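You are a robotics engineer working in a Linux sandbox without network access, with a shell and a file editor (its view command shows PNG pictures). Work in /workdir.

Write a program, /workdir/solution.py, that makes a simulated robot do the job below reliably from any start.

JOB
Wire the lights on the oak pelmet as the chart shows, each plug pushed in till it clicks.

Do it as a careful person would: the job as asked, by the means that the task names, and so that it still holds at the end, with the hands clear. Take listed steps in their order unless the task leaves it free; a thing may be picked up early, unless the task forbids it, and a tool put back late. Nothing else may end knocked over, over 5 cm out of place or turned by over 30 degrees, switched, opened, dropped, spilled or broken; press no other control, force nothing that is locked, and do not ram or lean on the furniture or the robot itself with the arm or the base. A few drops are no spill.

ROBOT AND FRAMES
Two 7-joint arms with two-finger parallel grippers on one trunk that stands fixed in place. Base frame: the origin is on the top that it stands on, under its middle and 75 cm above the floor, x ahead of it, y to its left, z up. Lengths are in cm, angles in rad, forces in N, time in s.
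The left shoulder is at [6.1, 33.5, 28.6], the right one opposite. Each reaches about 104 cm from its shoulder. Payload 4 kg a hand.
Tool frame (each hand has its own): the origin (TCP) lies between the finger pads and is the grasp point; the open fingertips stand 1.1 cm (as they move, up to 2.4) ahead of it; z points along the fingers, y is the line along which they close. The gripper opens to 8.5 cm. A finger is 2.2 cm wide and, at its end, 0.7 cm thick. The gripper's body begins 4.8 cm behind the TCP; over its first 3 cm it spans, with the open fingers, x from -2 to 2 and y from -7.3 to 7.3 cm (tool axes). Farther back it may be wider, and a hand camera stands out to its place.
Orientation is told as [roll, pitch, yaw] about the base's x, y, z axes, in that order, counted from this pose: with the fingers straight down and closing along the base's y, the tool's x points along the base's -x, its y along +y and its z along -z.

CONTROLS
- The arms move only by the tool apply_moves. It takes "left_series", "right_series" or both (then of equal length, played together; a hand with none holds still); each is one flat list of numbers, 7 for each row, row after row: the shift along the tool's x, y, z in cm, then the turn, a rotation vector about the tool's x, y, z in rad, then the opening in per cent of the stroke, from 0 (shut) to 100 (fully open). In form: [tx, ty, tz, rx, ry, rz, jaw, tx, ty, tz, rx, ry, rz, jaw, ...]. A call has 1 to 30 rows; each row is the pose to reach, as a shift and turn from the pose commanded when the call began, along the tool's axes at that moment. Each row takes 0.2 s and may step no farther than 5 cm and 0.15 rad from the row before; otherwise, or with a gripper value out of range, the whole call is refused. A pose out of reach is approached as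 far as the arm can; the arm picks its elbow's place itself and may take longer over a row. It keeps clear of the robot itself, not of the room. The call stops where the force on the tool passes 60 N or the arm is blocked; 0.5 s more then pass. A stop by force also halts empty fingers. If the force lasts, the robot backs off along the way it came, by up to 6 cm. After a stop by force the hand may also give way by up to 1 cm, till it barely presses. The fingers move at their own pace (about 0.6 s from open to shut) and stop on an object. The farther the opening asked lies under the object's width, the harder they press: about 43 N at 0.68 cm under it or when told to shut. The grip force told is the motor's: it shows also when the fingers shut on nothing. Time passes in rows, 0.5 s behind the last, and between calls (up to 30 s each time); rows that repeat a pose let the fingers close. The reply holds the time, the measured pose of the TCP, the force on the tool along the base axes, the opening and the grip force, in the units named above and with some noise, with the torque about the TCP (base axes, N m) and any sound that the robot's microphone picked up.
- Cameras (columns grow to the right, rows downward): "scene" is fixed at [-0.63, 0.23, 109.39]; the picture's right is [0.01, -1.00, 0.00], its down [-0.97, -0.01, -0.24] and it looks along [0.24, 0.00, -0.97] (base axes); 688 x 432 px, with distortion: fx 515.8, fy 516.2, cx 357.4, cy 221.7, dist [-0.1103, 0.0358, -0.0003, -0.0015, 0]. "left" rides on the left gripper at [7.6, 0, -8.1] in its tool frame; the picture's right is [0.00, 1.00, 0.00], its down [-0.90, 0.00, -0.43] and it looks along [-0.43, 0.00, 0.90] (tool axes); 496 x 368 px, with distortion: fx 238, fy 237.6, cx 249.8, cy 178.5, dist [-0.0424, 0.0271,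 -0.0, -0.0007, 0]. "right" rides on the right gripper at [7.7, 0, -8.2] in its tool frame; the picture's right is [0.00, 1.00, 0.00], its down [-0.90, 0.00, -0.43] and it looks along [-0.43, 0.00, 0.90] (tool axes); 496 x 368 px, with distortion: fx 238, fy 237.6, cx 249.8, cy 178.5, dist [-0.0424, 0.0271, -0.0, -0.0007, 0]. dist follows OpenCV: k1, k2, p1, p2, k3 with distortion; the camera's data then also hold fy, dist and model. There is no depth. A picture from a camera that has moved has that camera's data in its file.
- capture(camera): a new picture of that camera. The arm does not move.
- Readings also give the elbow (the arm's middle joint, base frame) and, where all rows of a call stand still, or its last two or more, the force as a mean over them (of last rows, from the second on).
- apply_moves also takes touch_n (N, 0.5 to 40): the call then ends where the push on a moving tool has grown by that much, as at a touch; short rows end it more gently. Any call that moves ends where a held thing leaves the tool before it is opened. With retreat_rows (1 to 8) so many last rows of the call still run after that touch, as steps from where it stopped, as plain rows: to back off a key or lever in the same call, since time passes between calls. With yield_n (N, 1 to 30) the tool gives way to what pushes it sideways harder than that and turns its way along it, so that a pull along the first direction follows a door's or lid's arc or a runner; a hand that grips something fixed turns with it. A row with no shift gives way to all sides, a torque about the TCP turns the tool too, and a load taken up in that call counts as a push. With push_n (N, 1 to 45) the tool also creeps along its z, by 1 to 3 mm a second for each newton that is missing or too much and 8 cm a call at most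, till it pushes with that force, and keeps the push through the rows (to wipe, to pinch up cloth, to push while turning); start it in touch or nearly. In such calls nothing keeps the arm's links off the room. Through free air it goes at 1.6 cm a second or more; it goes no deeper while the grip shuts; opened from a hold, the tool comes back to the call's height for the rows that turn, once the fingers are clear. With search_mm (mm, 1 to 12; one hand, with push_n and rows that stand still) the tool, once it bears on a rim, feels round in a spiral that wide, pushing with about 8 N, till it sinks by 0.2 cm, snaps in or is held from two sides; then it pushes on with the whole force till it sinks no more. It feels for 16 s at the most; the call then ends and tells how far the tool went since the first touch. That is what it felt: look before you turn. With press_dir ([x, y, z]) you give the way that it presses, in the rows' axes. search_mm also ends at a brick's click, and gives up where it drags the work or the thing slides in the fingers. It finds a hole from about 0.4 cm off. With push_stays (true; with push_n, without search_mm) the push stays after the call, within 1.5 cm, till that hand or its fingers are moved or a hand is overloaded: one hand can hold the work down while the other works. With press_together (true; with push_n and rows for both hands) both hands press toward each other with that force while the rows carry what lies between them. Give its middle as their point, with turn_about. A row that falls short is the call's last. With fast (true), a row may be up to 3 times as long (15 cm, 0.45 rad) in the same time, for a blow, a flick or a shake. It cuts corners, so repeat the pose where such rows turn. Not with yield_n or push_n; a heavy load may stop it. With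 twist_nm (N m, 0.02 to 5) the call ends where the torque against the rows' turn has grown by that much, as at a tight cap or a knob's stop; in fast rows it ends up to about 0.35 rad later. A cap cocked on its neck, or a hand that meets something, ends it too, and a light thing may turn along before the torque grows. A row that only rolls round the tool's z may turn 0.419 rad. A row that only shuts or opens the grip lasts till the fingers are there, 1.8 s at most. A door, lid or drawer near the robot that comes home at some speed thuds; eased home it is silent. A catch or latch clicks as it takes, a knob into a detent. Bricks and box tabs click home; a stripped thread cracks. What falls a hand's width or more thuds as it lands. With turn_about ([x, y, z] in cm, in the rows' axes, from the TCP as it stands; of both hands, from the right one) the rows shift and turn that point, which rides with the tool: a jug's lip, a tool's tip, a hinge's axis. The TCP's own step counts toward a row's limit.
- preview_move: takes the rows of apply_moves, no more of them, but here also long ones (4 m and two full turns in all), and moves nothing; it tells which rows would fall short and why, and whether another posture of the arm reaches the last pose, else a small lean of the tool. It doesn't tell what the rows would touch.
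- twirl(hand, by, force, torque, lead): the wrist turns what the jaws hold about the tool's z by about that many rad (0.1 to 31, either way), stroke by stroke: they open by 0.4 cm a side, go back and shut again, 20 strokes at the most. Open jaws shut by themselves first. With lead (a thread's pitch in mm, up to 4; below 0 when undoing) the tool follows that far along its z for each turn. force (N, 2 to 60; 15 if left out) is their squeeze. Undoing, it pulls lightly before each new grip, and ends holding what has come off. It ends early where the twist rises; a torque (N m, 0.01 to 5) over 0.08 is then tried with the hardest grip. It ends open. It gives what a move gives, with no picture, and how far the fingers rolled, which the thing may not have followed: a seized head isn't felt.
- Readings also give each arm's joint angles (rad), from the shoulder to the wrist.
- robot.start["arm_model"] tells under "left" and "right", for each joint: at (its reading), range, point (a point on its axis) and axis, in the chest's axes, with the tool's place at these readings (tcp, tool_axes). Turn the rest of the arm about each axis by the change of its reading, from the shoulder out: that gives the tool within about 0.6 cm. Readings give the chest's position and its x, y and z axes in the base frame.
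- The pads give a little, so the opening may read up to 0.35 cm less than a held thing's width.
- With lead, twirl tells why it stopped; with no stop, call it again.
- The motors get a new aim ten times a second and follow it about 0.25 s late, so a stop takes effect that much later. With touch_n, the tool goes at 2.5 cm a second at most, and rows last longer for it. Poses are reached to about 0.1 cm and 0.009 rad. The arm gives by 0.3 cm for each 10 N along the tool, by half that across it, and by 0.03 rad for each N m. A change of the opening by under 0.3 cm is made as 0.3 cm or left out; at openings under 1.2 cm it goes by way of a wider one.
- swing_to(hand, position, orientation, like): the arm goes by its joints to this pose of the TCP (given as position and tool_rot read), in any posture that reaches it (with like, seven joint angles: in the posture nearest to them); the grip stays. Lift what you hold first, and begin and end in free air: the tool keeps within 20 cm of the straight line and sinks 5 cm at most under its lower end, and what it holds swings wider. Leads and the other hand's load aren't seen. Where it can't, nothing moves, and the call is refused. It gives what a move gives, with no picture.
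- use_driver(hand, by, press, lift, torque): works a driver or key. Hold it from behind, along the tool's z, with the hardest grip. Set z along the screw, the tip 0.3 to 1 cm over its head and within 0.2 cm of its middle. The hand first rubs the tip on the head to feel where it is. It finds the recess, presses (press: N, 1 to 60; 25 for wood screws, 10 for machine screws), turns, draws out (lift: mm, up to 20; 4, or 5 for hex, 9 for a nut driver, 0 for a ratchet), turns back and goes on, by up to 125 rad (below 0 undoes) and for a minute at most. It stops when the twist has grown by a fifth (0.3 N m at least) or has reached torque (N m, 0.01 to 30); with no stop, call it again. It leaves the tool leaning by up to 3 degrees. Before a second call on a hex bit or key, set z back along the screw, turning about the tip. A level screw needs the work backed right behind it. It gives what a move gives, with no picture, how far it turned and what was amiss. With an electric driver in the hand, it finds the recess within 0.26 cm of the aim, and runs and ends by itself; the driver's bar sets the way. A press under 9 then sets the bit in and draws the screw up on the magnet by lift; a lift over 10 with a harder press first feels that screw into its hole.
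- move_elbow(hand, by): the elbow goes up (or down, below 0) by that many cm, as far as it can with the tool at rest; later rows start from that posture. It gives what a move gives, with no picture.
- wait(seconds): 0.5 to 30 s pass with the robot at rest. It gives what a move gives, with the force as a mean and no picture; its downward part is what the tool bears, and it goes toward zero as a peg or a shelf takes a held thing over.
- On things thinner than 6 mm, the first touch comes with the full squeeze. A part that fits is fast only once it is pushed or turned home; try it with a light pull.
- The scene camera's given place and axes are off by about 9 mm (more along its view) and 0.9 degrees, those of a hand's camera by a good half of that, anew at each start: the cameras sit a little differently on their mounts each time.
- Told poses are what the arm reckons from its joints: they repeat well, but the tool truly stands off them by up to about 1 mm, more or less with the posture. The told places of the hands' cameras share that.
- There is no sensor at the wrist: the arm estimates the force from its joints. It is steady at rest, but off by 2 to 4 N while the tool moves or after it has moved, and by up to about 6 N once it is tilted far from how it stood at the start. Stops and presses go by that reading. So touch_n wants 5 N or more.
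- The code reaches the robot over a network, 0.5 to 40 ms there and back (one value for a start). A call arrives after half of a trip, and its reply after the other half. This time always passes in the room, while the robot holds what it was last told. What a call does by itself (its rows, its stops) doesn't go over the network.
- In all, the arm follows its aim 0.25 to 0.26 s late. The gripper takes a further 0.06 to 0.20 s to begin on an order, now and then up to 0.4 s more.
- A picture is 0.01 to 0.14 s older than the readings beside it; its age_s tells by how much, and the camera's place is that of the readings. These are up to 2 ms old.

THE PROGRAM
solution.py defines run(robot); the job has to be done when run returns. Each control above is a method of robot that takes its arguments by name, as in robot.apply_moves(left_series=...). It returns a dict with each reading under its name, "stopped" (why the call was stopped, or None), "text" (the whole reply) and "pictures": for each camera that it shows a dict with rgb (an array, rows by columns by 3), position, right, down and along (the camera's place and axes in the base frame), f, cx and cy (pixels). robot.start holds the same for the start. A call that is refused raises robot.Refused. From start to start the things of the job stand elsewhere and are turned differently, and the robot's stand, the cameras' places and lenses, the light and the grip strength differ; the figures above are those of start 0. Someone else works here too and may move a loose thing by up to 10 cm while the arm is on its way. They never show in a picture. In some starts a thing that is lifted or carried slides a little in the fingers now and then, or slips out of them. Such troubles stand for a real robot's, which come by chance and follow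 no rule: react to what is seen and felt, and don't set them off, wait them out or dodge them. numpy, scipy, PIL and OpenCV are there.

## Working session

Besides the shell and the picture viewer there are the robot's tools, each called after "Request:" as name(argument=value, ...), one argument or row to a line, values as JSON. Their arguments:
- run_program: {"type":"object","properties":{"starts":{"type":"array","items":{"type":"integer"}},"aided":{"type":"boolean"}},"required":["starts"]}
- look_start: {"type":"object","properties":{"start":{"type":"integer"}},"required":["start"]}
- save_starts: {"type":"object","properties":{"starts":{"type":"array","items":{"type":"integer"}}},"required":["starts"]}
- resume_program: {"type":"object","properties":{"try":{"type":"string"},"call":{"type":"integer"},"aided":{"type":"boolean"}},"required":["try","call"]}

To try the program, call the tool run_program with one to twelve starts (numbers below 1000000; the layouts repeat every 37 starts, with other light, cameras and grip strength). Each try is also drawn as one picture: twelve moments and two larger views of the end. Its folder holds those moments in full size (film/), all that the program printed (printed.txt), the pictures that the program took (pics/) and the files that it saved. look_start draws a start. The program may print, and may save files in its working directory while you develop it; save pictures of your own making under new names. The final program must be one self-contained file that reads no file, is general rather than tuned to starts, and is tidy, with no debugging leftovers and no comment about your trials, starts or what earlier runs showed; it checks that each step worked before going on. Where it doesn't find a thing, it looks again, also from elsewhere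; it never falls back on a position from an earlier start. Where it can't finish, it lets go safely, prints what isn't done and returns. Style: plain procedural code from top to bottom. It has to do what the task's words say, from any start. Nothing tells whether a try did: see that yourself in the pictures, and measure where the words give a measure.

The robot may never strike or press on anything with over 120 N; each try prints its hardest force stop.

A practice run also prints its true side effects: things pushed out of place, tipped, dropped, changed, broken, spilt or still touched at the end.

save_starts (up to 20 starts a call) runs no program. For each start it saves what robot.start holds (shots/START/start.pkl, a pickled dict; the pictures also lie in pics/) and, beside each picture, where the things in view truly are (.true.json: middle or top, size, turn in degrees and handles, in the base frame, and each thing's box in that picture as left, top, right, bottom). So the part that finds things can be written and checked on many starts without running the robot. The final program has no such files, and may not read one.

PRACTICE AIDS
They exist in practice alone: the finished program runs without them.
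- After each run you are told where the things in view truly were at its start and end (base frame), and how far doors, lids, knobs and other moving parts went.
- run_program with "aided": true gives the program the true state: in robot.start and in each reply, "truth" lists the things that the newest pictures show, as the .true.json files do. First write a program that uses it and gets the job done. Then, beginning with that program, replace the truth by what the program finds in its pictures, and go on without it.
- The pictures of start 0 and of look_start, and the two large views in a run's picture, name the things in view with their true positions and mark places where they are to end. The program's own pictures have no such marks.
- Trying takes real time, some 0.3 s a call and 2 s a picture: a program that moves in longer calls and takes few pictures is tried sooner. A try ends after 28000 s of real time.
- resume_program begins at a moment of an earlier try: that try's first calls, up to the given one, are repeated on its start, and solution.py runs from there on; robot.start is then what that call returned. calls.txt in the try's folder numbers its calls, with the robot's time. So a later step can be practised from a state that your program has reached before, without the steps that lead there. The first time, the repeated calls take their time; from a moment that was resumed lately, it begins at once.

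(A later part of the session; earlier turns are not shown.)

View /workdir/runs/014_start27/film.png

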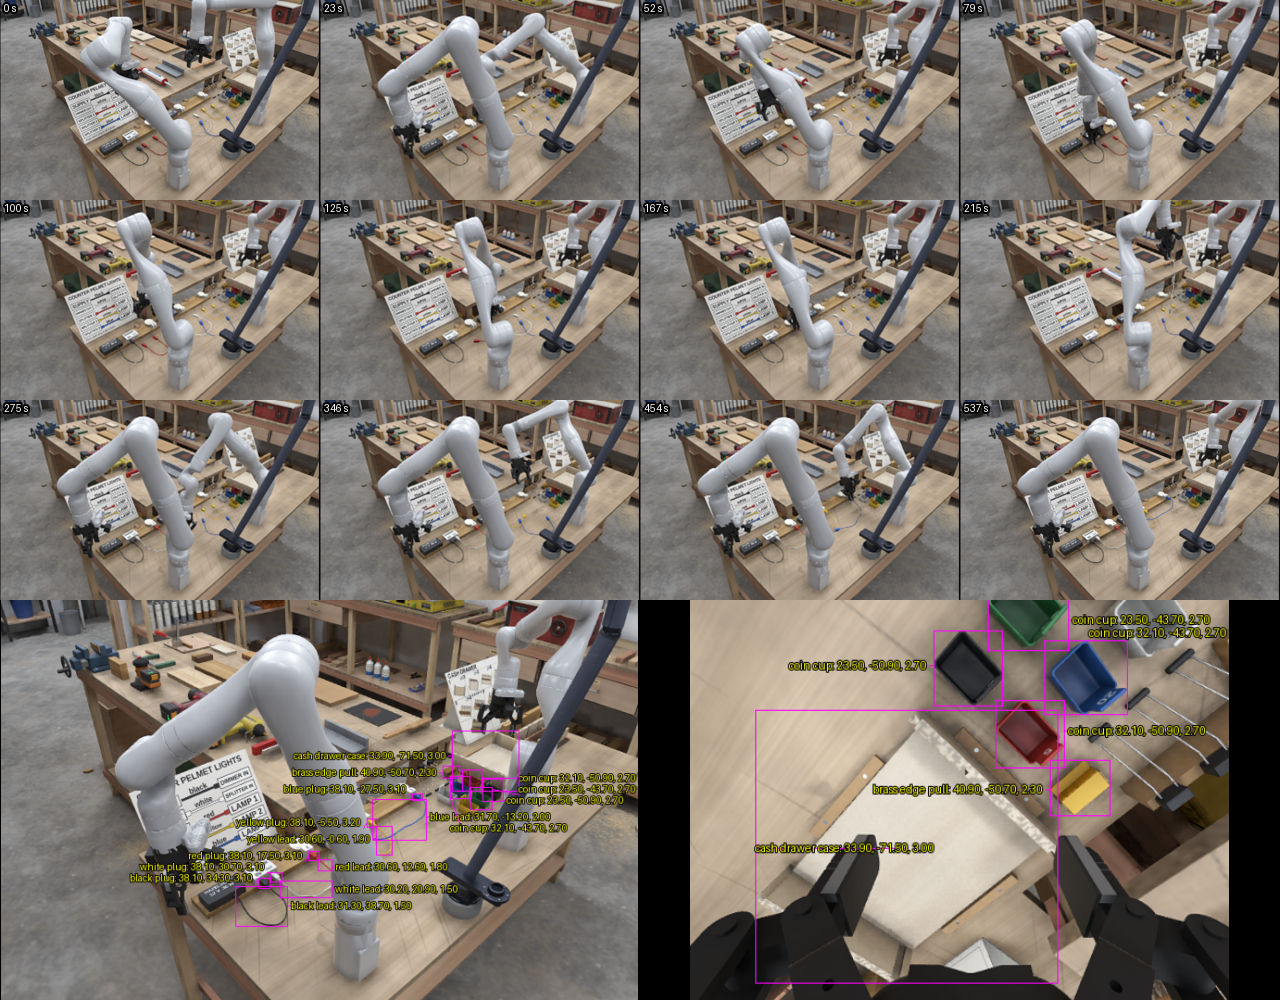

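View /workdir/v/a.png

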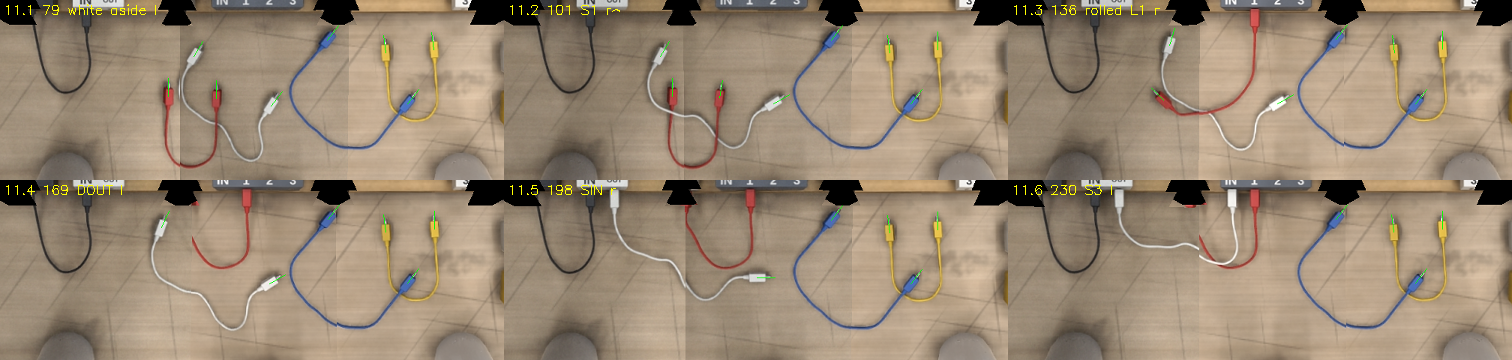

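```bash
cd /workdir; ls; wc -l src/*.py; cat mk.sh; cat src/a_base.py
```

```text
ana.py
ba.py
ba2.py
cal.py
ex1.py
ex2.py
ex3.py
ex4.py
final.py
hops.py
kin.py
lay.py
lib0.py
mk.sh
mont.py
oor.py
pics
plan.py
rect.py
rp.py
runs
sh.py
sh2.py
shots
solution.py
src
st.py
start0
t1.py
t2.py
t3.py
t4.py
t5.py
t6.py
t7.py
t8.py
tone.py
v
vers
view.py
  395 src/a_base.py
  127 src/b_see.py
  270 src/c_plan.py
  260 src/d_act.py
   16 src/dev.py
   27 src/dev1.py
 1095 total
#!/bin/bash
cd /workdir; cat src/a_base.py src/b_see.py src/c_plan.py src/d_act.py > final.py
if [ "$1" = final ]; then cp final.py solution.py; else cat final.py src/dev.py > solution.py; fi
mkdir -p vers; cp final.py vers/$(date +%d_%H%M%S).py; python3 -c "import solution"
"""Wire the pelmet lights as the chart shows. Lengths in cm, angles in rad, base frame."""
import itertools

import cv2
import numpy as np
from scipy.optimize import least_squares
from scipy.spatial.transform import Rotation

# The pelmet, in its own frame: x from the sockets' face, y to the left of the splitter's middle.
SOCKET_Y = {"DIMMER IN": 28.3, "DIMMER OUT": 24.7, "LAMP 1": 11.5, "SPLITTER IN": 5.1,
            "SPLITTER 1": 1.7, "SPLITTER 2": -1.7, "SPLITTER 3": -5.1, "LAMP 2": -11.5,
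            "LAMP 3": -33.5}
SUPPLY_Y = 36.5
SOCKET_Z = 3.1
BOX_TOP_Z = 4.6
BOXES = [(38.5, 11.0, 5.0), (26.5, 7.4, 4.7), (0.0, 13.4, 4.0),      # middle, width, depth
         (11.5, 3.2, 6.0), (-11.5, 3.2, 6.0), (-33.5, 3.2, 6.0)]

# The chart: the sockets of each lead, left end first. The black lead is fixed to the supply.
CHART = {"black": ["DIMMER IN"], "red": ["LAMP 1", "SPLITTER 1"], "white": ["DIMMER OUT", "SPLITTER IN"],
         "yellow": ["SPLITTER 2", "LAMP 2"], "blue": ["SPLITTER 3", "LAMP 3"]}
LEAD_LENGTH = {"black": 29, "red": 26, "white": 36, "yellow": 26, "blue": 40}   # between the ends' middles
LOOP_DEPTH = {"black": 15.5, "red": 12.5, "white": 13.5, "yellow": 12.5, "blue": 12.5}   # once plugged in

# A plug lies with its axis this high; from its middle, the body ends at 1.35 and the pin at 2.3.
PLUG_Z = 0.65
SEATED_X = -1.35

# How long to keep trying.
MAX_STEPS = 36
MAX_SETBACKS = 7   # steps with one lead that plug nothing in

# The robot.
SIDE = {"left": 1, "right": -1}
OTHER = {"left": "right", "right": "left"}
STROKE = 8.5
UPPER_ARM, FOREARM, WRIST_BEHIND_TCP = 42.0, 31.4, 31.0
TIPS_AHEAD_OF_TCP = 2.35
MAX_WRIST_BEND = 1.95
ELBOW_OUT = [-0.4, 0.45, -0.7, 1.7, 0.2, 1.3, 2.7]   # joint angles, alike for the mirrored arms


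# ---------------------------------------------------------------- moving

def tool_axes(pitch, yaw, roll=0.0):
    return Rotation.from_euler("xyz", [roll, pitch, yaw]).as_matrix() @ np.diag([-1.0, 1.0, -1.0])


def heading(yaw):
    return np.array([np.cos(yaw), np.sin(yaw)])


def wrap(angle):
    return (angle + np.pi) % (2 * np.pi) - np.pi


def reading(job, hand, name):
    return np.array(job["reply"][f"{hand}_{name}"], float)


def adopt_measured_pose(job, hand):
    """Take the measured pose as the commanded one; the yaw keeps count of whole turns."""
    arm = job[hand]
    roll, pitch, yaw = reading(job, hand, "tool_rot")
    yaw = arm["pose"][4] + wrap(yaw - arm["pose"][4])
    arm["pose"] = np.array([*reading(job, hand, "position"), pitch, yaw, roll])


def move(job, hand, position=None, pitch=None, yaw=None, gap=None, step=4.0, hold=0, **options):
    """Go straight to a pose (what is left out stays). Tells whether the hand got there."""
    arm = job[hand]
    goal = arm["pose"].copy()
    goal[5] = 0.0
    for index, value in ((slice(0, 3), position), (3, pitch), (4, yaw)):
        if value is not None:
            goal[index] = value
    if gap is not None:
        arm["gap"] = gap
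    way = goal - arm["pose"]
    count = int(max(np.linalg.norm(way[:3]) / step, np.abs(way[3:]).sum() / 0.14)) + 1
    poses = [arm["pose"] + way * min(i / count, 1.0) for i in range(1, count + hold + 1)]
    for first in range(0, len(poses), 20):
        axes = tool_axes(*arm["pose"][3:])
        rows = []
        for pose in poses[first:first + 20]:
            turn = Rotation.from_matrix(axes.T @ tool_axes(*pose[3:])).as_rotvec()
            rows += [*(axes.T @ (pose[:3] - arm["pose"][:3])), *turn, 100 * arm["gap"] / STROKE]
        reply = job["robot"].apply_moves(**{f"{hand}_series": [float(v) for v in rows]}, **options)
        job["reply"] = reply
        job["heard"] += str(reply.get("heard") or "")
        arm["pose"] = pose
        if reply["stopped"] or "out of reach" in reply["text"]:
            adopt_measured_pose(job, hand)
            if reply["stopped"] or np.linalg.norm(arm["pose"][:3] - pose[:3]) > 0.5:
                return False
    return True


def shift(job, hand, by, **options):
    return move(job, hand, job[hand]["pose"][:3] + by, **options)


def strain(hand, position, pitch, yaw):
    """How awkward a pose is for the arm: 0 where it is easy, infinite where it is out of reach."""
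    along = tool_axes(pitch, yaw)[:, 2]
    wrist = position - WRIST_BEHIND_TCP * along - [6.1, 33.5 * SIDE[hand], 28.6]
    stretch, bearing = np.linalg.norm(wrist), np.arctan2(wrist[1], wrist[0])
    twist = SIDE[hand] * (yaw - bearing)
    across_trunk = SIDE[hand] * wrist[1] < -30 and wrist[0] < 0.24 * abs(wrist[1])
    if across_trunk or not (25.5 < stretch < 69 and -0.55 < twist < 5.0):
        return np.inf
    slope = np.arcsin(wrist[2] / stretch) + np.arccos(
        (UPPER_ARM ** 2 + stretch ** 2 - FOREARM ** 2) / (2 * UPPER_ARM * stretch))
    elbow = UPPER_ARM * np.array([*(np.cos(slope) * heading(bearing)), np.sin(slope)])
    if (wrist - elbow) @ along < FOREARM * np.cos(MAX_WRIST_BEND):
        return np.inf
    upright = max(0.0, slope - 1.35)   # an upright upper arm lets joints 1 and 3 wind up
    return max(0.0, -twist) + max(0.0, stretch - 55) / 20 + 20 * upright


def set_posture(job, hand):
    """Swing an empty hand, high over its own side, into the arm's posture that strain() reckons with."""
    try:
        job["reply"] = job["robot"].swing_to(hand=hand, position=[38.0, 24.0 * SIDE[hand], 24.0],
                                             orientation=[0.0, 0.2, 0.0], like=ELBOW_OUT)
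    except job["robot"].Refused:
        return False
    job[hand]["pose"][4] = 0.0
    adopt_measured_pose(job, hand)
    return not job["reply"]["stopped"]


def rise(job, hand):
    """Lift an empty hand clear of the pelmet, and unwind the arm if it has left its posture."""
    x, y, z = job[hand]["pose"][:3]
    if z < 11:
        move(job, hand, [x, y, 11])
    adopt_measured_pose(job, hand)
    joints = reading(job, hand, "joint angles")
    if joints[1] < 0.1 or not -2.0 < joints[2] < 0.0:
        move(job, hand, [x, y, 20])
        move(job, hand, [38, 24 * SIDE[hand], 24], 0.2, 0.0)
        print("swing", set_posture(job, hand))


def go_to_lookout(job, hand, y, x=-2.0, z=19.5):
    """Bring an empty hand to where its camera overlooks the bench at this place along the pelmet."""
    rise(job, hand)
    job[hand]["parked"] = False
    return move(job, hand, [*(job["pelmet"] + [x, y]), z], 0.5, 0.0, gap=STROKE, hold=1)


def park(job, hand):
    """Take an empty hand up and out to its own side."""
    side = SIDE[hand]
    if not job[hand]["parked"]:
        if side * job[hand]["pose"][1] < 12 or job[hand]["pose"][0] < 30:
            go_to_lookout(job, hand, side * 26)
        job[hand]["parked"] = move(job, hand, [30, side * 58, 20], 0.1, side * 0.8)


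def call_in(job, hand):
    """Make room for this hand and bring it out of its parking place."""
    park(job, OTHER[hand])
    if job[hand]["parked"]:
        go_to_lookout(job, hand, SIDE[hand] * 26)
    rise(job, hand)
    job["active"], job["pelmet"] = hand, job[hand].get("pelmet", job["pelmet"])


# ---------------------------------------------------------------- pictures

def look(job, hand):
    """A picture from a hand's camera, with the camera's and the tool's told poses."""
    picture = job["robot"].capture(camera=hand)["pictures"][hand]
    u, _, v = np.linalg.svd(np.array([picture["right"], picture["down"], picture["along"]]).T)
    roll, pitch, yaw = reading(job, hand, "tool_rot")
    return {"hand": hand, "rgb": np.asarray(picture["rgb"]), "dist": np.array(picture["dist"], float),
            "lens": np.array([[picture["f"], 0, picture["cx"]], [0, picture["fy"], picture["cy"]], [0, 0, 1]]),
            "position": np.array(picture["position"], float), "axes": u @ v, "mount": job[hand]["mount"],
            "tcp": reading(job, hand, "position"), "tool": tool_axes(pitch, yaw, roll)}


def camera_pose(view):
    """The told pose corrected by how the camera sits on its mount (a shift and a turn)."""
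    mount = view["mount"]
    return view["position"] + view["axes"] @ mount[:3], view["axes"] @ cv2.Rodrigues(mount[3:].copy())[0]


def project(view, points):
    position, axes = camera_pose(view)
    local = (np.asarray(points, float) - position) @ axes
    x, y = np.moveaxis(np.clip(local[..., :2] / np.maximum(local[..., 2:], 0.1), -2, 2), -1, 0)
    k1, k2, p1, p2, k3 = view["dist"]
    r2 = x * x + y * y
    radial = 1 + r2 * (k1 + r2 * (k2 + r2 * k3))
    lens = view["lens"]
    return np.stack([lens[0, 0] * (x * radial + 2 * p1 * x * y + p2 * (r2 + 2 * x * x)) + lens[0, 2],
                     lens[1, 1] * (y * radial + 2 * p2 * x * y + p1 * (r2 + 2 * y * y)) + lens[1, 2]], -1)


def bearings(view, pixels):
    """Unit vectors, in the camera's axes, of the rays through these pixels."""
    flat = cv2.undistortPoints(np.asarray(pixels, float).reshape(-1, 1, 2), view["lens"], view["dist"])[:, 0]
    rays = np.c_[flat, np.ones(len(flat))]
    return rays / np.linalg.norm(rays, axis=1, keepdims=True)


def behind_gripper(view, points, margin=0.4):
    """Which points the wide open gripper hides from the camera."""
    eye = (camera_pose(view)[0] - view["tcp"]) @ view["tool"]
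    rays = (points - view["tcp"]) @ view["tool"] - eye
    hidden = np.zeros(points.shape[:-1], bool)
    for face in (1.2, 0.0, -1.2):
        crossing = eye + rays * ((face - eye[0]) / np.minimum(rays[..., :1], -1e-6))
        y, z = np.abs(crossing[..., 1]), crossing[..., 2]
        finger = (z < 1.1 + margin) & (y > 4.2 - margin) & (y < 5.3 + margin + 0.6 * (1.1 - z))
        hidden |= finger | (z < margin - 2.8)
    return hidden


def sample(view, points):
    """The picture's colours at a grid of points, and which of them it shows."""
    pixels = project(view, points).astype(np.float32)
    height, width = view["rgb"].shape[:2]
    inside = np.all((pixels > 1) & (pixels < [width - 2, height - 2]), axis=-1)
    colours = cv2.remap(view["rgb"].astype(np.float32), pixels, None, cv2.INTER_LINEAR)
    return colours, inside


def level_grid(corner, size, z, scale):
    """Points of a level rectangle: rows run along x and columns along y, so many to the cm."""
    rows, columns = np.mgrid[:int(size[0] * scale), :int(size[1] * scale)]
    return np.dstack([corner[0] + rows / scale, corner[1] + columns / scale, np.full(rows.shape, z)])


def tones(colours):
    """Brightness, redness and blueness on a log scale."""
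    red, green, blue = np.moveaxis(np.log(colours + 12.0), -1, 0)
    return np.dstack([(red + green + blue) / 3, red - green, blue - green])


# ---------------------------------------------------------------- finding the pelmet

def match_pelmet(views):
    """Where the row of grey, black and white boxes stands out best from the wood, and how well."""
    scale, corner = 4, np.array([15.0, -80.0])
    grid = level_grid(corner, (45, 160), BOX_TOP_Z, scale)
    greyness, weight = np.zeros(grid.shape[:2], np.float32), np.zeros(grid.shape[:2], np.float32)
    for view in views:
        colours, seen = sample(view, grid)
        seen &= ~behind_gripper(view, grid, 1.0)
        tone = tones(colours)
        warmth = tone[..., 1] - tone[..., 2]
        greyness += seen * np.clip((np.median(warmth[seen]) - warmth) / 0.3, 0, 1)
        weight += seen
    greyness /= np.maximum(weight, 1)
    x, y, _ = np.moveaxis(level_grid((-3, -46), (10, 92), 0, scale), -1, 0)
    boxes, around = np.zeros(x.shape, bool), np.zeros(x.shape, bool)
    for middle, width, depth in BOXES:
        boxes |= (abs(y - middle) < width / 2) & (x > -0.3) & (x < depth)
        around |= (abs(y - middle) < width / 2 + 3) & (x < depth + 1)
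    means = []
    for part in (boxes, around & ~boxes):
        total, count = (cv2.matchTemplate(image.astype(np.float32), part.astype(np.float32), cv2.TM_CCORR)
                        for image in (greyness, weight > 0))
        means.append(total / np.maximum(count, 0.6 * part.sum()))
    score = means[0] - means[1]
    best = np.unravel_index(np.argmax(score), score.shape)
    return corner + np.array(best) / scale + [3, 46], score[best]


def find_pelmet(job):
    views = []
    for x, y in ((34, 17), (39, 28), (31, 14)):
        for hand, side in SIDE.items():
            move(job, hand, [x, side * y, 21], 0.2, 0.0, gap=STROKE)
            views.append(look(job, hand))
        job["pelmet"], score = match_pelmet(views)
        if score > 0.3:
            return True
    return False


def socket_place(job, socket):
    return np.array([*(job["pelmet"] + [0, SOCKET_Y[socket]]), SOCKET_Z])


def find_hole(view, guess, leeway):
    """The pixel of the dark hole that lies within the leeway of a point on the sockets' face."""
    scale, half = 25, int(25 * (leeway + 0.6))
    down, along = np.mgrid[-half:half + 1, -half:half + 1] / scale
    colours, seen = sample(view, guess + np.dstack([0 * down, along, down]))
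    brightness = tones(colours)[..., 0]
    spot = cv2.GaussianBlur(brightness, (0, 0), 7) - cv2.GaussianBlur(brightness, (0, 0), 4)
    i, j = np.unravel_index(np.argmax(np.where(np.maximum(abs(down), abs(along)) <= leeway, spot, -1)), spot.shape)
    patch = spot[i - 1:i + 2, j - 1:j + 2]
    if not seen.all() or spot[i, j] < max(0.035, patch.max()):
        return None
    i, j = (n + (a - c) / (2 * (a - 2 * b + c)) for n, (a, b, c) in ((i, patch[:, 1]), (j, patch[1])))
    return project(view, guess + np.array([0, j - half, i - half]) / scale)


def match_features(views):
    """For each pair of views, the bearings of the features that both show."""
    sift, found, pairs = cv2.SIFT_create(1500, contrastThreshold=0.02), [], []
    for view in views:
        grey = cv2.resize(cv2.cvtColor(view["rgb"], cv2.COLOR_RGB2GRAY), None, fx=2, fy=2,
                          interpolation=cv2.INTER_CUBIC)
        keys, descriptors = sift.detectAndCompute(grey, None)
        rays = bearings(view, [np.array(key.pt) / 2 - 0.375 for key in keys])
        position, axes = camera_pose(view)
        free = ~behind_gripper(view, position + 20 * rays @ axes.T, 1.0)
        found.append((rays[free], descriptors[free]))
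    for i in range(len(views)):
        for j in range(i):
            matches = cv2.BFMatcher().knnMatch(found[i][1], found[j][1], k=2)
            good = [(a.queryIdx, a.trainIdx) for a, b in matches if a.distance < 0.65 * b.distance]
            if len(good) > 3:
                first, second = np.array(good).T
                pairs.append((i, j, found[i][0][first], found[j][0][second]))
    return pairs


def ray_misses(views, pairs):
    """By how many pixels the rays of matched features fail to meet."""
    poses, misses = [camera_pose(view) for view in views], []
    for i, j, first, second in pairs:
        a, b, base = first @ poses[i][1].T, second @ poses[j][1].T, poses[j][0] - poses[i][0]
        spread = np.sqrt(np.sum(np.cross(a, base) ** 2 + np.cross(b, base) ** 2, axis=1))
        misses.append(views[i]["lens"][0, 0] * (np.cross(a, b) @ base) / spread)
    return np.concatenate(misses)


def fit_mount(job, hand, views):
    """Fit a camera's mount and the pelmet's place to several views; tells how many holes agree."""
    mount, pairs, holes = job[hand]["mount"], match_features(views), []

    def misfit(values):
        mount[:], job["pelmet"] = values[:6], values[6:]
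        parts = [ray_misses(views, pairs), mount / [1, 1, 2, 0.02, 0.02, 0.02]]
        parts += [2 * (project(view, socket_place(job, socket)) - pixel) for view, socket, pixel in holes]
        return np.concatenate(parts)

    def solve(noise):
        result = least_squares(misfit, np.r_[mount, job["pelmet"]], loss="cauchy", f_scale=noise,
                               x_scale=[1, 1, 1, 0.05, 0.05, 0.05, 1, 1], max_nfev=30)
        return misfit(result.x)

    for noise in (3.0, 1.0, 0.4):
        solve(noise)
    job["pelmet"] = vote_on_holes(job, views)
    for view in views:
        for socket in SOCKET_Y:
            place = socket_place(job, socket)
            ray = place - camera_pose(view)[0]
            if ray[0] > 0.33 * np.linalg.norm(ray) and not behind_gripper(view, place):
                pixel = find_hole(view, place, 0.4)
                if pixel is not None:
                    holes.append((view, socket, pixel))
    solve(2.0)
    misses = solve(0.6)[-2 * len(holes):].reshape(-1, 2) if holes else np.zeros((0, 2))
    return int(np.sum(np.linalg.norm(misses, axis=1) < 2.0))


def vote_on_holes(job, views):
    """The place of the pelmet, near the present guess, at which the most views see dark holes."""
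    scale, votes = 12, 0.0
    grid = level_grid(job["pelmet"] - 2, (4, 4), SOCKET_Z, scale)
    for view in views:
        for y in SOCKET_Y.values():
            points = grid + [0, y, 0]
            colours, seen = sample(view, points)
            brightness = tones(colours)[..., 0]
            middle = cv2.GaussianBlur(brightness, (0, 0), 1.2)
            rim = cv2.morphologyEx(middle, cv2.MORPH_CLOSE, np.ones((11, 11)))
            if seen.all():
                votes = votes + np.minimum(rim - middle, 0.4) * ~behind_gripper(view, points)
    return grid[np.unravel_index(np.argmax(votes), grid.shape[:2])][:2]


def calibrate(job, hand):
    """Look at the sockets from several poses to learn how the camera sits on its mount."""
    call_in(job, hand)
    views = []
    for middle in ((21, 6, 14) if hand == "left" else (-8, 4, -16)):
        for x, y, z, pitch, yaw in ((-2.5, 0, 16, 0.0, 0.0), (-3.5, -2, 9, 0.05, 0.4),
                                    (-3.5, 2, 9, 0.05, -0.4), (-1.0, 0, 11, 0.35, 0.0)):
            position = np.array([*(job["pelmet"] + [x, middle + y]), z])
            if strain(hand, position, pitch, yaw) < np.inf and move(job, hand, position, pitch, yaw, gap=STROKE):
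                views.append(look(job, hand))
        if len(views) >= 6 and fit_mount(job, hand, views) >= 10:
            job[hand]["pelmet"] = job["pelmet"].copy()   # each arm reckons places a little differently
            return True
    return False
```

```bash
cd /workdir; cat src/b_see.py
```

```text
# ---------------------------------------------------------------- finding the plugs

def colour_shares(colours, seen, scale):
    """For each lead's colour, how much each point of a top view has it (0 to 1)."""
    tone = tones(colours)
    tone -= np.median(tone[seen], axis=0)
    light, red, blue = np.moveaxis(tone * seen[..., None], -1, 0)
    levels = np.clip(128 + 80 * light, 0, 255).astype(np.uint8)
    contrast = light - (cv2.medianBlur(levels, int(3 * scale) * 2 + 1) - 128.0) / 80

    def ramp(values, low, high):
        return np.clip((values - low) / (high - low), 0, 1)

    shares = {"red": ramp(red, 0.12, 0.5), "blue": ramp(np.minimum(blue, -1.5 * red), 0.27, 0.5),
              "yellow": ramp(-blue, 0.15, 0.45) * ramp(-red, -0.3, -0.2)}
    plain = ramp(blue - red, 0.04, 0.15) * ramp(-abs(red + 0.12), -0.22, -0.12)
    shares["white"] = plain * ramp(contrast, 0.0, 0.22)
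    beside_blue = cv2.dilate(shares["blue"], np.ones((scale // 2 * 2 - 1,) * 2))
    dark = np.maximum(ramp(-contrast, 0.2, 0.42), ramp(-light, 0.2, 0.35) * ramp(blue - red, 0.2, 0.28))
    shares["black"] = plain * dark * (1 - beside_blue)
    return {colour: share.astype(np.float32) for colour, share in shares.items()}


def top_view(job, views, corner, size, scale, z=PLUG_Z):
    """The colour shares over a level rectangle, each point from the views that are nearest to it."""
    grid = level_grid(corner, size, z, scale)
    edge = job["pelmet"][0] - (0.3 if z < SOCKET_Z else 0.0)   # the board juts out under the sockets
    shares, total = {colour: 0.0 for colour in CHART}, np.zeros(grid.shape[:2], np.float32)
    for view in views:
        colours, seen = sample(view, grid)
        eye = camera_pose(view)[0]
        seen &= ~behind_gripper(view, grid) & (grid[..., 0] < edge)
        if seen.sum() < 20 * scale ** 2:
            continue
        steepness = (eye[2] - z) / np.linalg.norm(grid - eye, axis=2)
        weight = (seen * np.maximum(steepness, 0.5) ** 60).astype(np.float32)
        for colour, share in colour_shares(colours, seen, scale).items():
            shares[colour] = shares[colour] + weight * share
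        total += weight
    return {"shares": {colour: share / np.maximum(total, 1e-30) for colour, share in shares.items()},
            "seen": total > 0, "points": grid[..., :2], "scale": scale}


def along_across(points, centre, yaw):
    """Points in a plug's own axes: toward its pin, and to its left."""
    return (points - centre) @ heading(yaw), (points - centre) @ heading(yaw + np.pi / 2)


def plug_template(yaw, scale):
    """Weights that sum a plug's colour on its body, boot and cable and take it off all round."""
    half = int(3.7 * scale)
    u, v = along_across(np.dstack(np.mgrid[-half:half + 1, -half:half + 1]) / scale, 0.0, yaw)

    def patch(first, last, inner, outer):
        cover = np.clip(np.minimum(u - first, last - u) * scale + 0.5, 0, 1)
        cover *= np.clip((outer - abs(v)) * scale + 0.5, 0, 1) - np.clip((inner - abs(v)) * scale + 0.5, 0, 1)
        return cover / cover.sum()

    weights = (0.8 * patch(-1.3, 1.35, -1, 0.68) + 0.12 * patch(-2.2, -1.3, -1, 0.3)
               + 0.15 * patch(-3.4, -2.2, -1, 0.4) - 0.6 * patch(-1.3, 1.35, 0.75, 1.35)
               - 0.15 * patch(1.45, 2.2, 0.25, 1.0) - 0.25 * patch(2.4, 3.4, -1, 0.5)
               - 0.15 * patch(-2.2, -1.45, 0.5, 1.0))
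    return weights.astype(np.float32)


def find_plugs(top, colour, count, allowed, turns=48):
    """Up to so many plugs of a colour, the surest first, with their middles where it is allowed."""
    if count == 0:
        return []
    share, yaws = top["shares"][colour], np.arange(turns) * 2 * np.pi / turns
    best, best_turn = np.full(share.shape, -1.0, np.float32), np.zeros(share.shape, int)
    for turn, yaw in enumerate(yaws):
        score = cv2.filter2D(share, -1, plug_template(yaw, top["scale"]), borderType=cv2.BORDER_CONSTANT)
        best_turn[score > best] = turn
        best = np.maximum(best, score)
    best[~allowed] = -1
    plugs = []
    while len(plugs) < count and best.max() > 0.5:
        peak = np.unravel_index(np.argmax(best), best.shape)
        centre, yaw = top["points"][peak], wrap(yaws[best_turn[peak]])
        plugs.append({"colour": colour, "centre": centre, "yaw": yaw, "score": float(best[peak])})
        u, v = along_across(top["points"], centre, yaw)
        best[(abs(u + 0.5) < 2.9) & (abs(v) < 1.2)] = -1
    return plugs


def survey(job, x):
    """Look over the bench with both hands; gives the top view and the loose plugs."""
    hand, views = job["active"], []
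    call_in(job, hand)
    for hand, y in ((hand, 0), (hand, SIDE[hand] * 26), (OTHER[hand], -SIDE[hand] * 26)):
        go_to_lookout(job, hand, y, x)
        views.append(look(job, hand))
    top = top_view(job, views, job["pelmet"] + [-32, -43], (32, 88), 8)
    x, y = np.moveaxis(top["points"] - job["pelmet"], -1, 0)
    loose = []
    for colour, sockets in CHART.items():
        allowed = top["seen"] & (y > -39.8) & (x < -1.2)
        if colour == "black":
            allowed &= np.hypot(x, y - SUPPLY_Y) < LEAD_LENGTH[colour]
        for socket in job["plugged"].intersection(sockets):
            allowed &= (x < -5) | (abs(y - SOCKET_Y[socket]) > 2.5)
        loose += find_plugs(top, colour, len(empty_sockets(job, colour)), allowed)
    return top, loose


def empty_sockets(job, colour):
    return [socket for socket in CHART[colour] if socket not in job["plugged"]]


def trace_lead(top, colour, start, yaw, length):
    """Follow a lead over the top view in steps of 1 cm; gives place, yaw and colour share at each."""
    share = cv2.GaussianBlur(top["shares"][colour], (0, 0), 0.15 * top["scale"])
    paths = [(0.0, [(start + aside * heading(yaw + np.pi / 2), yaw, 0.0)]) for aside in np.arange(-2, 2.1, 0.25)]
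    for _ in range(length):
        longer = []
        for score, path in paths:
            for turn in np.arange(-0.6, 0.61, 0.15):
                yaw = path[-1][1] + turn
                place = path[-1][0] + heading(yaw)
                pixel = np.clip(np.rint((place - top["points"][0, 0]) * top["scale"]), 0, np.array(share.shape) - 1)
                value = share[tuple(pixel.astype(int))]
                longer.append((score + value - 0.5 * turn ** 2, path + [(place, yaw, value)]))
        paths = sorted(longer, key=lambda entry: -entry[0])[:150]
    return paths[0][1]
```

```bash
cd /workdir; cat src/c_plan.py
```

```text
# ---------------------------------------------------------------- choosing the next step
# A step takes a plug with a grip along a route of poses (middle, yaw, lift, tilt), then into a socket or down.

def side_of(socket):
    """1 for the socket of a lead's left end, -1 for that of its right end."""
    return -1 if any(socket == sockets[-1] for sockets in CHART.values()) else 1


def fixed_end(job, colour):
    """Where a lead that has just one loose plug leaves the pelmet; None if both are loose."""
    ends = [SOCKET_Y[socket] for socket in job["plugged"].intersection(CHART[colour])]
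    ends += [SUPPLY_Y] * (colour == "black")
    return job["pelmet"] + [0, ends[0]] if ends else None


def distance_to_line(points, start, end):
    way = end - start
    part = np.clip(np.sum((points - start) * way, axis=-1) / (np.sum(way * way, axis=-1) + 1e-9), 0, 1)
    return np.linalg.norm(points - start - part[..., None] * way, axis=-1)


def beside_sockets(job, sockets, points, room):
    """Which places have less than this room beside the raised end of a lead in one of these sockets."""
    x, y = np.moveaxis(points - job["pelmet"], -1, 0)
    return (x > -9.5) & np.any([abs(y - SOCKET_Y[socket]) < room for socket in sockets], axis=0)


def within_loop(job, colour, points):
    """Which places a lead is going to enclose or come close to, once it is plugged in."""
    x, y = np.moveaxis(points - job["pelmet"], -1, 0)
    ends = [SOCKET_Y[socket] for socket in CHART[colour]] + [SUPPLY_Y]
    beside = np.maximum(abs(y - (ends[0] + ends[1]) / 2) - abs(ends[0] - ends[1]) / 2 + 3, 0)
    loop = np.hypot(beside, np.maximum(3 - x - LOOP_DEPTH[colour], 0)) < 5.6
    return loop | beside_sockets(job, CHART[colour], points, 4.2)


def clutter(top, loose, plug):
    """What hinders a grip: how much of the plug is covered, of the fingers' room taken by leads, and by plugs."""
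    u, v = along_across(top["points"], plug["centre"], plug["yaw"])
    foreign = sum(share for colour, share in top["shares"].items() if colour != plug["colour"])
    fingers = (abs(u + 0.45) < 1.35) & (abs(v) > 0.7) & (abs(v) < 2.3)
    covered = foreign[(abs(u + 0.1) < 1.2) & (abs(v) < 0.45)].mean()
    leads = (foreign + top["shares"][plug["colour"]] * (abs(v) > 1.25))[fingers].mean()
    bodies = np.zeros(u.shape, bool)
    for other in loose:
        if other is not plug:
            u, v = along_across(top["points"], other["centre"], other["yaw"])
            bodies |= (abs(u) < 1.5) & (abs(v) < 0.7) | (abs(u) < 2.3) & (abs(v) < 0.3)
    return covered, leads, bodies[fingers].mean()


def misses_at(job, plug):
    """The hands that have failed on this plug where it lies now."""
    return [hand for colour, centre, hand in job["misses"]
            if colour == plug["colour"] and np.linalg.norm(centre - plug["centre"]) < 2]


def hindrance(job, top, loose, plug):
    """How hard the plug is to take: 0 where it lies free, 20 or more where the fingers can't get at it."""
    covered, leads, bodies = clutter(top, loose, plug)
    cramped = beside_sockets(job, job["plugged"], plug["centre"], 3.2)
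    enclosed = any(within_loop(job, colour, plug["centre"]) for colour in CHART if not empty_sockets(job, colour))
    return (200 * max(covered - 0.04, 0) + 20 * leads + 300 * bodies + 25 * cramped + 3 * enclosed
            + 9 * len(misses_at(job, plug)))


def crowding(job, top, colour):
    """How much of other leads, or of what wasn't seen, lies round each point of the top view."""
    foreign = sum(share for other, share in top["shares"].items() if other != colour) + ~top["seen"]
    return cv2.blur(foreign.astype(np.float32), (5 * top["scale"] + 1,) * 2)


def tcp_for(grip, centre, yaw, lift, tilt=0.0):
    """Where the TCP is when the gripped plug has this middle, yaw and nose-down tilt and is lifted so high."""
    tips = np.array([-grip["back"], 0.0, grip["clearance"] + 1.1 * np.sin(grip["pitch"]) - PLUG_Z])
    offset = tips - TIPS_AHEAD_OF_TCP * tool_axes(grip["pitch"], grip["flip"])[:, 2]
    return [*centre, PLUG_Z + lift] + Rotation.from_euler("yz", [tilt, yaw]).apply(offset)


def choose_grip(job, plug, route, flips=(0.0,), hands=tuple(SIDE)):
    """The easiest way for a hand to take the plug and bring it along a route; None if there is none."""
    best, ways = None, itertools.product((0.0, 0.12, -0.12, 0.25, -0.25), np.arange(0.0, 0.5, 0.075), flips, hands)
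    for skew, pitch, flip, hand in ways:
        grip = {"hand": hand, "flip": flip, "pitch": pitch, "skew": skew, "clearance": 0.2, "width": 1.37,
                "back": plug.get("overhang", 0.6 + pitch if flip == 0 else 0.0)}
        cost = 3 * pitch + 4 * abs(skew) + 0.3 * abs(flip) + 2 * misses_at(job, plug).count(hand)
        start, turn = plug["centre"], plug["yaw"] + skew
        poses = [(start, turn, 0.0, 0.0), (start, turn, 5.5, 0.0), *route,
                 ((start + route[0][0]) / 2, (turn + route[0][1]) / 2, *route[0][2:])]
        for centre, yaw, lift, tilt in poses:
            if cost < (best["cost"] if best else np.inf):
                cost += 2 * strain(hand, tcp_for(grip, centre, yaw, lift, tilt), pitch + tilt, yaw + flip) / len(poses)
        if cost < (best["cost"] if best else np.inf):
            best = dict(grip, cost=cost)
    return best


def route_to(job, socket):
    return [(socket_place(job, socket)[:2] - [5.5, 0], 0.0, 5.5, 0.0)]


def route_over(job, socket, length, mate, depth, tilt):
    """A route that lifts a whole lead off the bench and lays it out toward a socket; and where its tail lands."""
    side, end = side_of(socket), route_to(job, socket)[0][0]
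    start, run = np.array([max(end[0] - 5, 28), mate[1]]), np.array([depth, side * (length - 13)])
    route = [(start, 0.0, length + 3, tilt), (end - run, 0.8 * side, length + 3, tilt),
             (end - 0.93 * run, 0.8 * side, length - 1, tilt), (end - 0.27 * run, 0.8 * side, 0.54 * length, tilt / 2)]
    return route + route_to(job, socket), end - run - [2.3, 3.4 * side]


def lies_free(job, top, colour, path, tail):
    """Whether no other lead touches this one's path, and no loose one lies where its tail would be dragged."""
    scale = top["scale"]
    pixels = np.rint((np.r_[path, [tail]] - top["points"][0, 0]) * scale).astype(np.int32)[:, ::-1].copy()
    line, swept = np.zeros((2, *top["seen"].shape), np.uint8)
    cv2.polylines(line, [pixels[:-1]], False, 1, 2 * scale)
    cv2.fillConvexPoly(swept, cv2.convexHull(pixels), 1)
    return all(np.sum((share > 0.5) * (line | swept if empty_sockets(job, other) else line)) < 0.2 * scale ** 2
               for other, share in top["shares"].items() if other != colour)


def lie_of_lead(top, loose, plug):
    """The path of a loose lead from this plug, its other end, and its sockets, first the one that this end suits."""
    colour, centre, yaw = plug["colour"], plug["centre"], plug["yaw"]
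    trace = trace_lead(top, colour, centre - 2 * heading(yaw), yaw + np.pi, LEAD_LENGTH[colour] - 2)
    path = [centre] + [place for place, _, _ in trace]
    mate = next((other["centre"] for other in loose if other["colour"] == colour and other is not plug), path[-1])
    return path, mate, CHART[colour] if along_across(mate, centre, yaw)[1] < 0 else CHART[colour][::-1]


def tail_cost(job, top, loose, colour, tail, socket):
    """How hard it would be to take a plug from this place to its socket."""
    grip = choose_grip(job, {"colour": colour, "centre": tail, "yaw": 1.25 * side_of(socket)}, route_to(job, socket))
    crowded = crowding(job, top, colour)[np.linalg.norm(top["points"] - tail, axis=-1) < 1.5].mean()
    plugs = sum(max(6 - np.linalg.norm(other["centre"] - tail), 0) for other in loose if other["colour"] != colour)
    return ((grip["cost"] if grip else 10) + 40 * crowded + 3 * plugs + 20 * (abs(tail[1] - job["pelmet"][1]) > 36)
            + 10 * beside_sockets(job, job["plugged"], tail + [2, 0], 5.0))


def plan_first_end(job, top, loose, plug):
    """Take a loose lead by this plug to the socket that its bend suits.

    A lead that lies free is just drawn along. Any other is lifted clear first: that pulls it from under
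    whatever lies on it and leaves it on top, so that no two leads hook.
    """
    colour, length = plug["colour"], LEAD_LENGTH[plug["colour"]]
    path, mate, (socket, last_socket) = lie_of_lead(top, loose, plug)
    ways = [(*route_over(job, socket, length, mate, depth, tilt), 4 + abs(tilt))
            for depth in (5.0, 8.5) for tilt in (-0.25, 0.0, 0.25, 0.5)]
    bend = socket_place(job, socket)[:2] - [11, 0]
    if side_of(socket) * (bend[1] - mate[1]) > 3:
        tail = bend + (mate - bend) * min(1.0, (length - 9.5) / np.linalg.norm(mate - bend))
        ways.append((route_to(job, socket), tail, 0 if lies_free(job, top, colour, path, tail) else 20))
    steps = []
    for route, tail, cost in ways:
        grip = choose_grip(job, plug, route)
        if grip:
            cost += plug["hindrance"] + grip["cost"] + tail_cost(job, top, loose, colour, tail, last_socket)
            steps.append({"plug": plug, "grip": grip, "route": route, "socket": socket, "cost": cost})
    return steps


def plan_straight(job, plug, socket):
    """Take the plug straight to a socket, turning it the way that doesn't loop the lead."""
    outward = side_of(socket) * np.pi / 2
    plug["yaw"] = wrap(plug["yaw"] - outward) + outward
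    grip = choose_grip(job, plug, route_to(job, socket))
    return grip and {"plug": plug, "grip": grip, "route": route_to(job, socket), "socket": socket}


def plan_aside(job, top, loose, plug, yaw, making_way_for=None):
    """Move the plug to a clear place nearby and lay it down with this yaw."""
    colour, scale, end = plug["colour"], top["scale"], fixed_end(job, plug["colour"])
    points = top["points"][::scale, ::scale]
    x, y = np.moveaxis(points - job["pelmet"], -1, 0)
    distance = np.linalg.norm(points - plug["centre"], axis=-1)
    cost = 0.15 * distance + 25 * crowding(job, top, colour)[::scale, ::scale]
    barred = (x > -6) | (y < -36) | (y > 41) | (points[..., 0] < 14) | (distance < 3)
    barred |= beside_sockets(job, job["plugged"], points + [1, 0], 4.5)
    if end is not None:
        barred |= side_of(empty_sockets(job, colour)[0]) * (points[..., 1] - end[1]) < 5
        overhang = plug.get("overhang", 3)
        barred |= np.linalg.norm(points - overhang * heading(yaw) - end, axis=-1) > LEAD_LENGTH[colour] - overhang - 3
    if making_way_for:
        for offset in ([0, 0], [1.7, 0], [0, 1], [0, -1]):
            barred |= within_loop(job, making_way_for, points + offset)
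    for other in loose:
        if other is not plug:
            cost += 3 * np.maximum(5 - np.linalg.norm(points - other["centre"], axis=-1), 0)
            cost += 3 * np.maximum(3.5 - distance_to_line(other["centre"], points, points - 10 * heading(yaw)), 0)
    for place in points[~barred][np.argsort(cost[~barred])[:120:3]]:
        grip = choose_grip(job, plug, [(place, yaw, 0.0, 0.0)], (0.0, np.pi, -np.pi))
        if grip:
            return {"plug": plug, "grip": grip, "route": [(place, yaw, 2.5, 0.0)], "socket": None}
    return None


def plan_by_cable(job, top, loose, colour):
    """Draw a plug that is hidden or can't be gripped out into the open by its cable."""
    end, length = fixed_end(job, colour), LEAD_LENGTH[colour]
    plugs = [plug for plug in loose if plug["colour"] == colour]
    if end is not None:
        path = trace_lead(top, colour, end - [7.35, 0], np.pi, length - 10)
    elif plugs:
        start = plugs[0]["centre"] - 6 * heading(plugs[0]["yaw"])
        path = trace_lead(top, colour, start, plugs[0]["yaw"] + np.pi, length - 10)
    else:
        return None
    handles = [{"colour": colour, "centre": place, "yaw": yaw, "overhang": length - 6 - arc}
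               for arc, (place, yaw, share) in enumerate(path) if share > 0.3 and 5 <= length - 6 - arc <= 13]
    costs = [hindrance(job, top, loose, handle) + 0.7 * handle["overhang"] for handle in handles]
    for index in np.argsort(costs)[:3]:
        handle = handles[index]
        outward = 0.0 if end is None else side_of(empty_sockets(job, colour)[0]) * 1.25
        handle["yaw"] = wrap(handle["yaw"] - outward) + outward
        handle["centre"] = handle["centre"] + handle["overhang"] * heading(handle["yaw"])
        step = plan_aside(job, top, loose, handle, handle["yaw"] if end is None else outward)
        if step:
            return step
    return None


def plan_making_way(job, top, loose, plug, colour):
    """Get the plug out of a lead's way: into its own socket if that lies between the lead's, else aside."""
    if fixed_end(job, plug["colour"]) is None:
        socket = lie_of_lead(top, loose, plug)[2][0]
        if SOCKET_Y[CHART[colour][-1]] < SOCKET_Y[socket] < SOCKET_Y[CHART[colour][0]]:
            return plan_straight(job, plug, socket)
    return plan_aside(job, top, loose, plug, plug["yaw"], colour)


def plan_lead(job, top, loose, colour):
    """The next step toward wiring this lead, or None. No other plug is to be shut in by it."""
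    for plug in loose:
        movable = plug["colour"] != colour and plug["hindrance"] < 20 and job["setbacks"][plug["colour"]] < 3
        step = movable and within_loop(job, colour, plug["centre"]) and plan_making_way(job, top, loose, plug, colour)
        if step:
            return step
    for limit in (20, np.inf):
        plugs, step = [plug for plug in loose if plug["colour"] == colour and plug["hindrance"] < limit], None
        if fixed_end(job, colour) is None:
            steps = [step for plug in plugs for step in plan_first_end(job, top, loose, plug)]
            step = min(steps, key=lambda step: step["cost"], default=None)
        elif plugs:
            step = plan_straight(job, plugs[0], empty_sockets(job, colour)[0])
        for plug in plugs:
            step = step or plan_aside(job, top, loose, plug, 0.0)
        step = step or limit < np.inf and plan_by_cable(job, top, loose, colour)
        if step:
            return step
    return None


def choose_step(job, top, loose):
    """The next step, or None. The leads take turns; one that is hard to get at waits for the others."""
    for plug in loose:
        plug["hindrance"] = hindrance(job, top, loose, plug)
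    loose.sort(key=lambda plug: plug["hindrance"])
    turns = []
    for turn, colour in enumerate(CHART):
        if empty_sockets(job, colour) and job["setbacks"][colour] < MAX_SETBACKS:
            hard = min((plug["hindrance"] for plug in loose if plug["colour"] == colour), default=30) >= 20
            turns.append((turn + 1.5 * hard + max(job["setbacks"][colour] - 2, 0) - 3 * (colour == job["lead"]), colour))
    for _, job["lead"] in sorted(turns):
        step = plan_lead(job, top, loose, job["lead"])
        if step:
            return step
    return None
```

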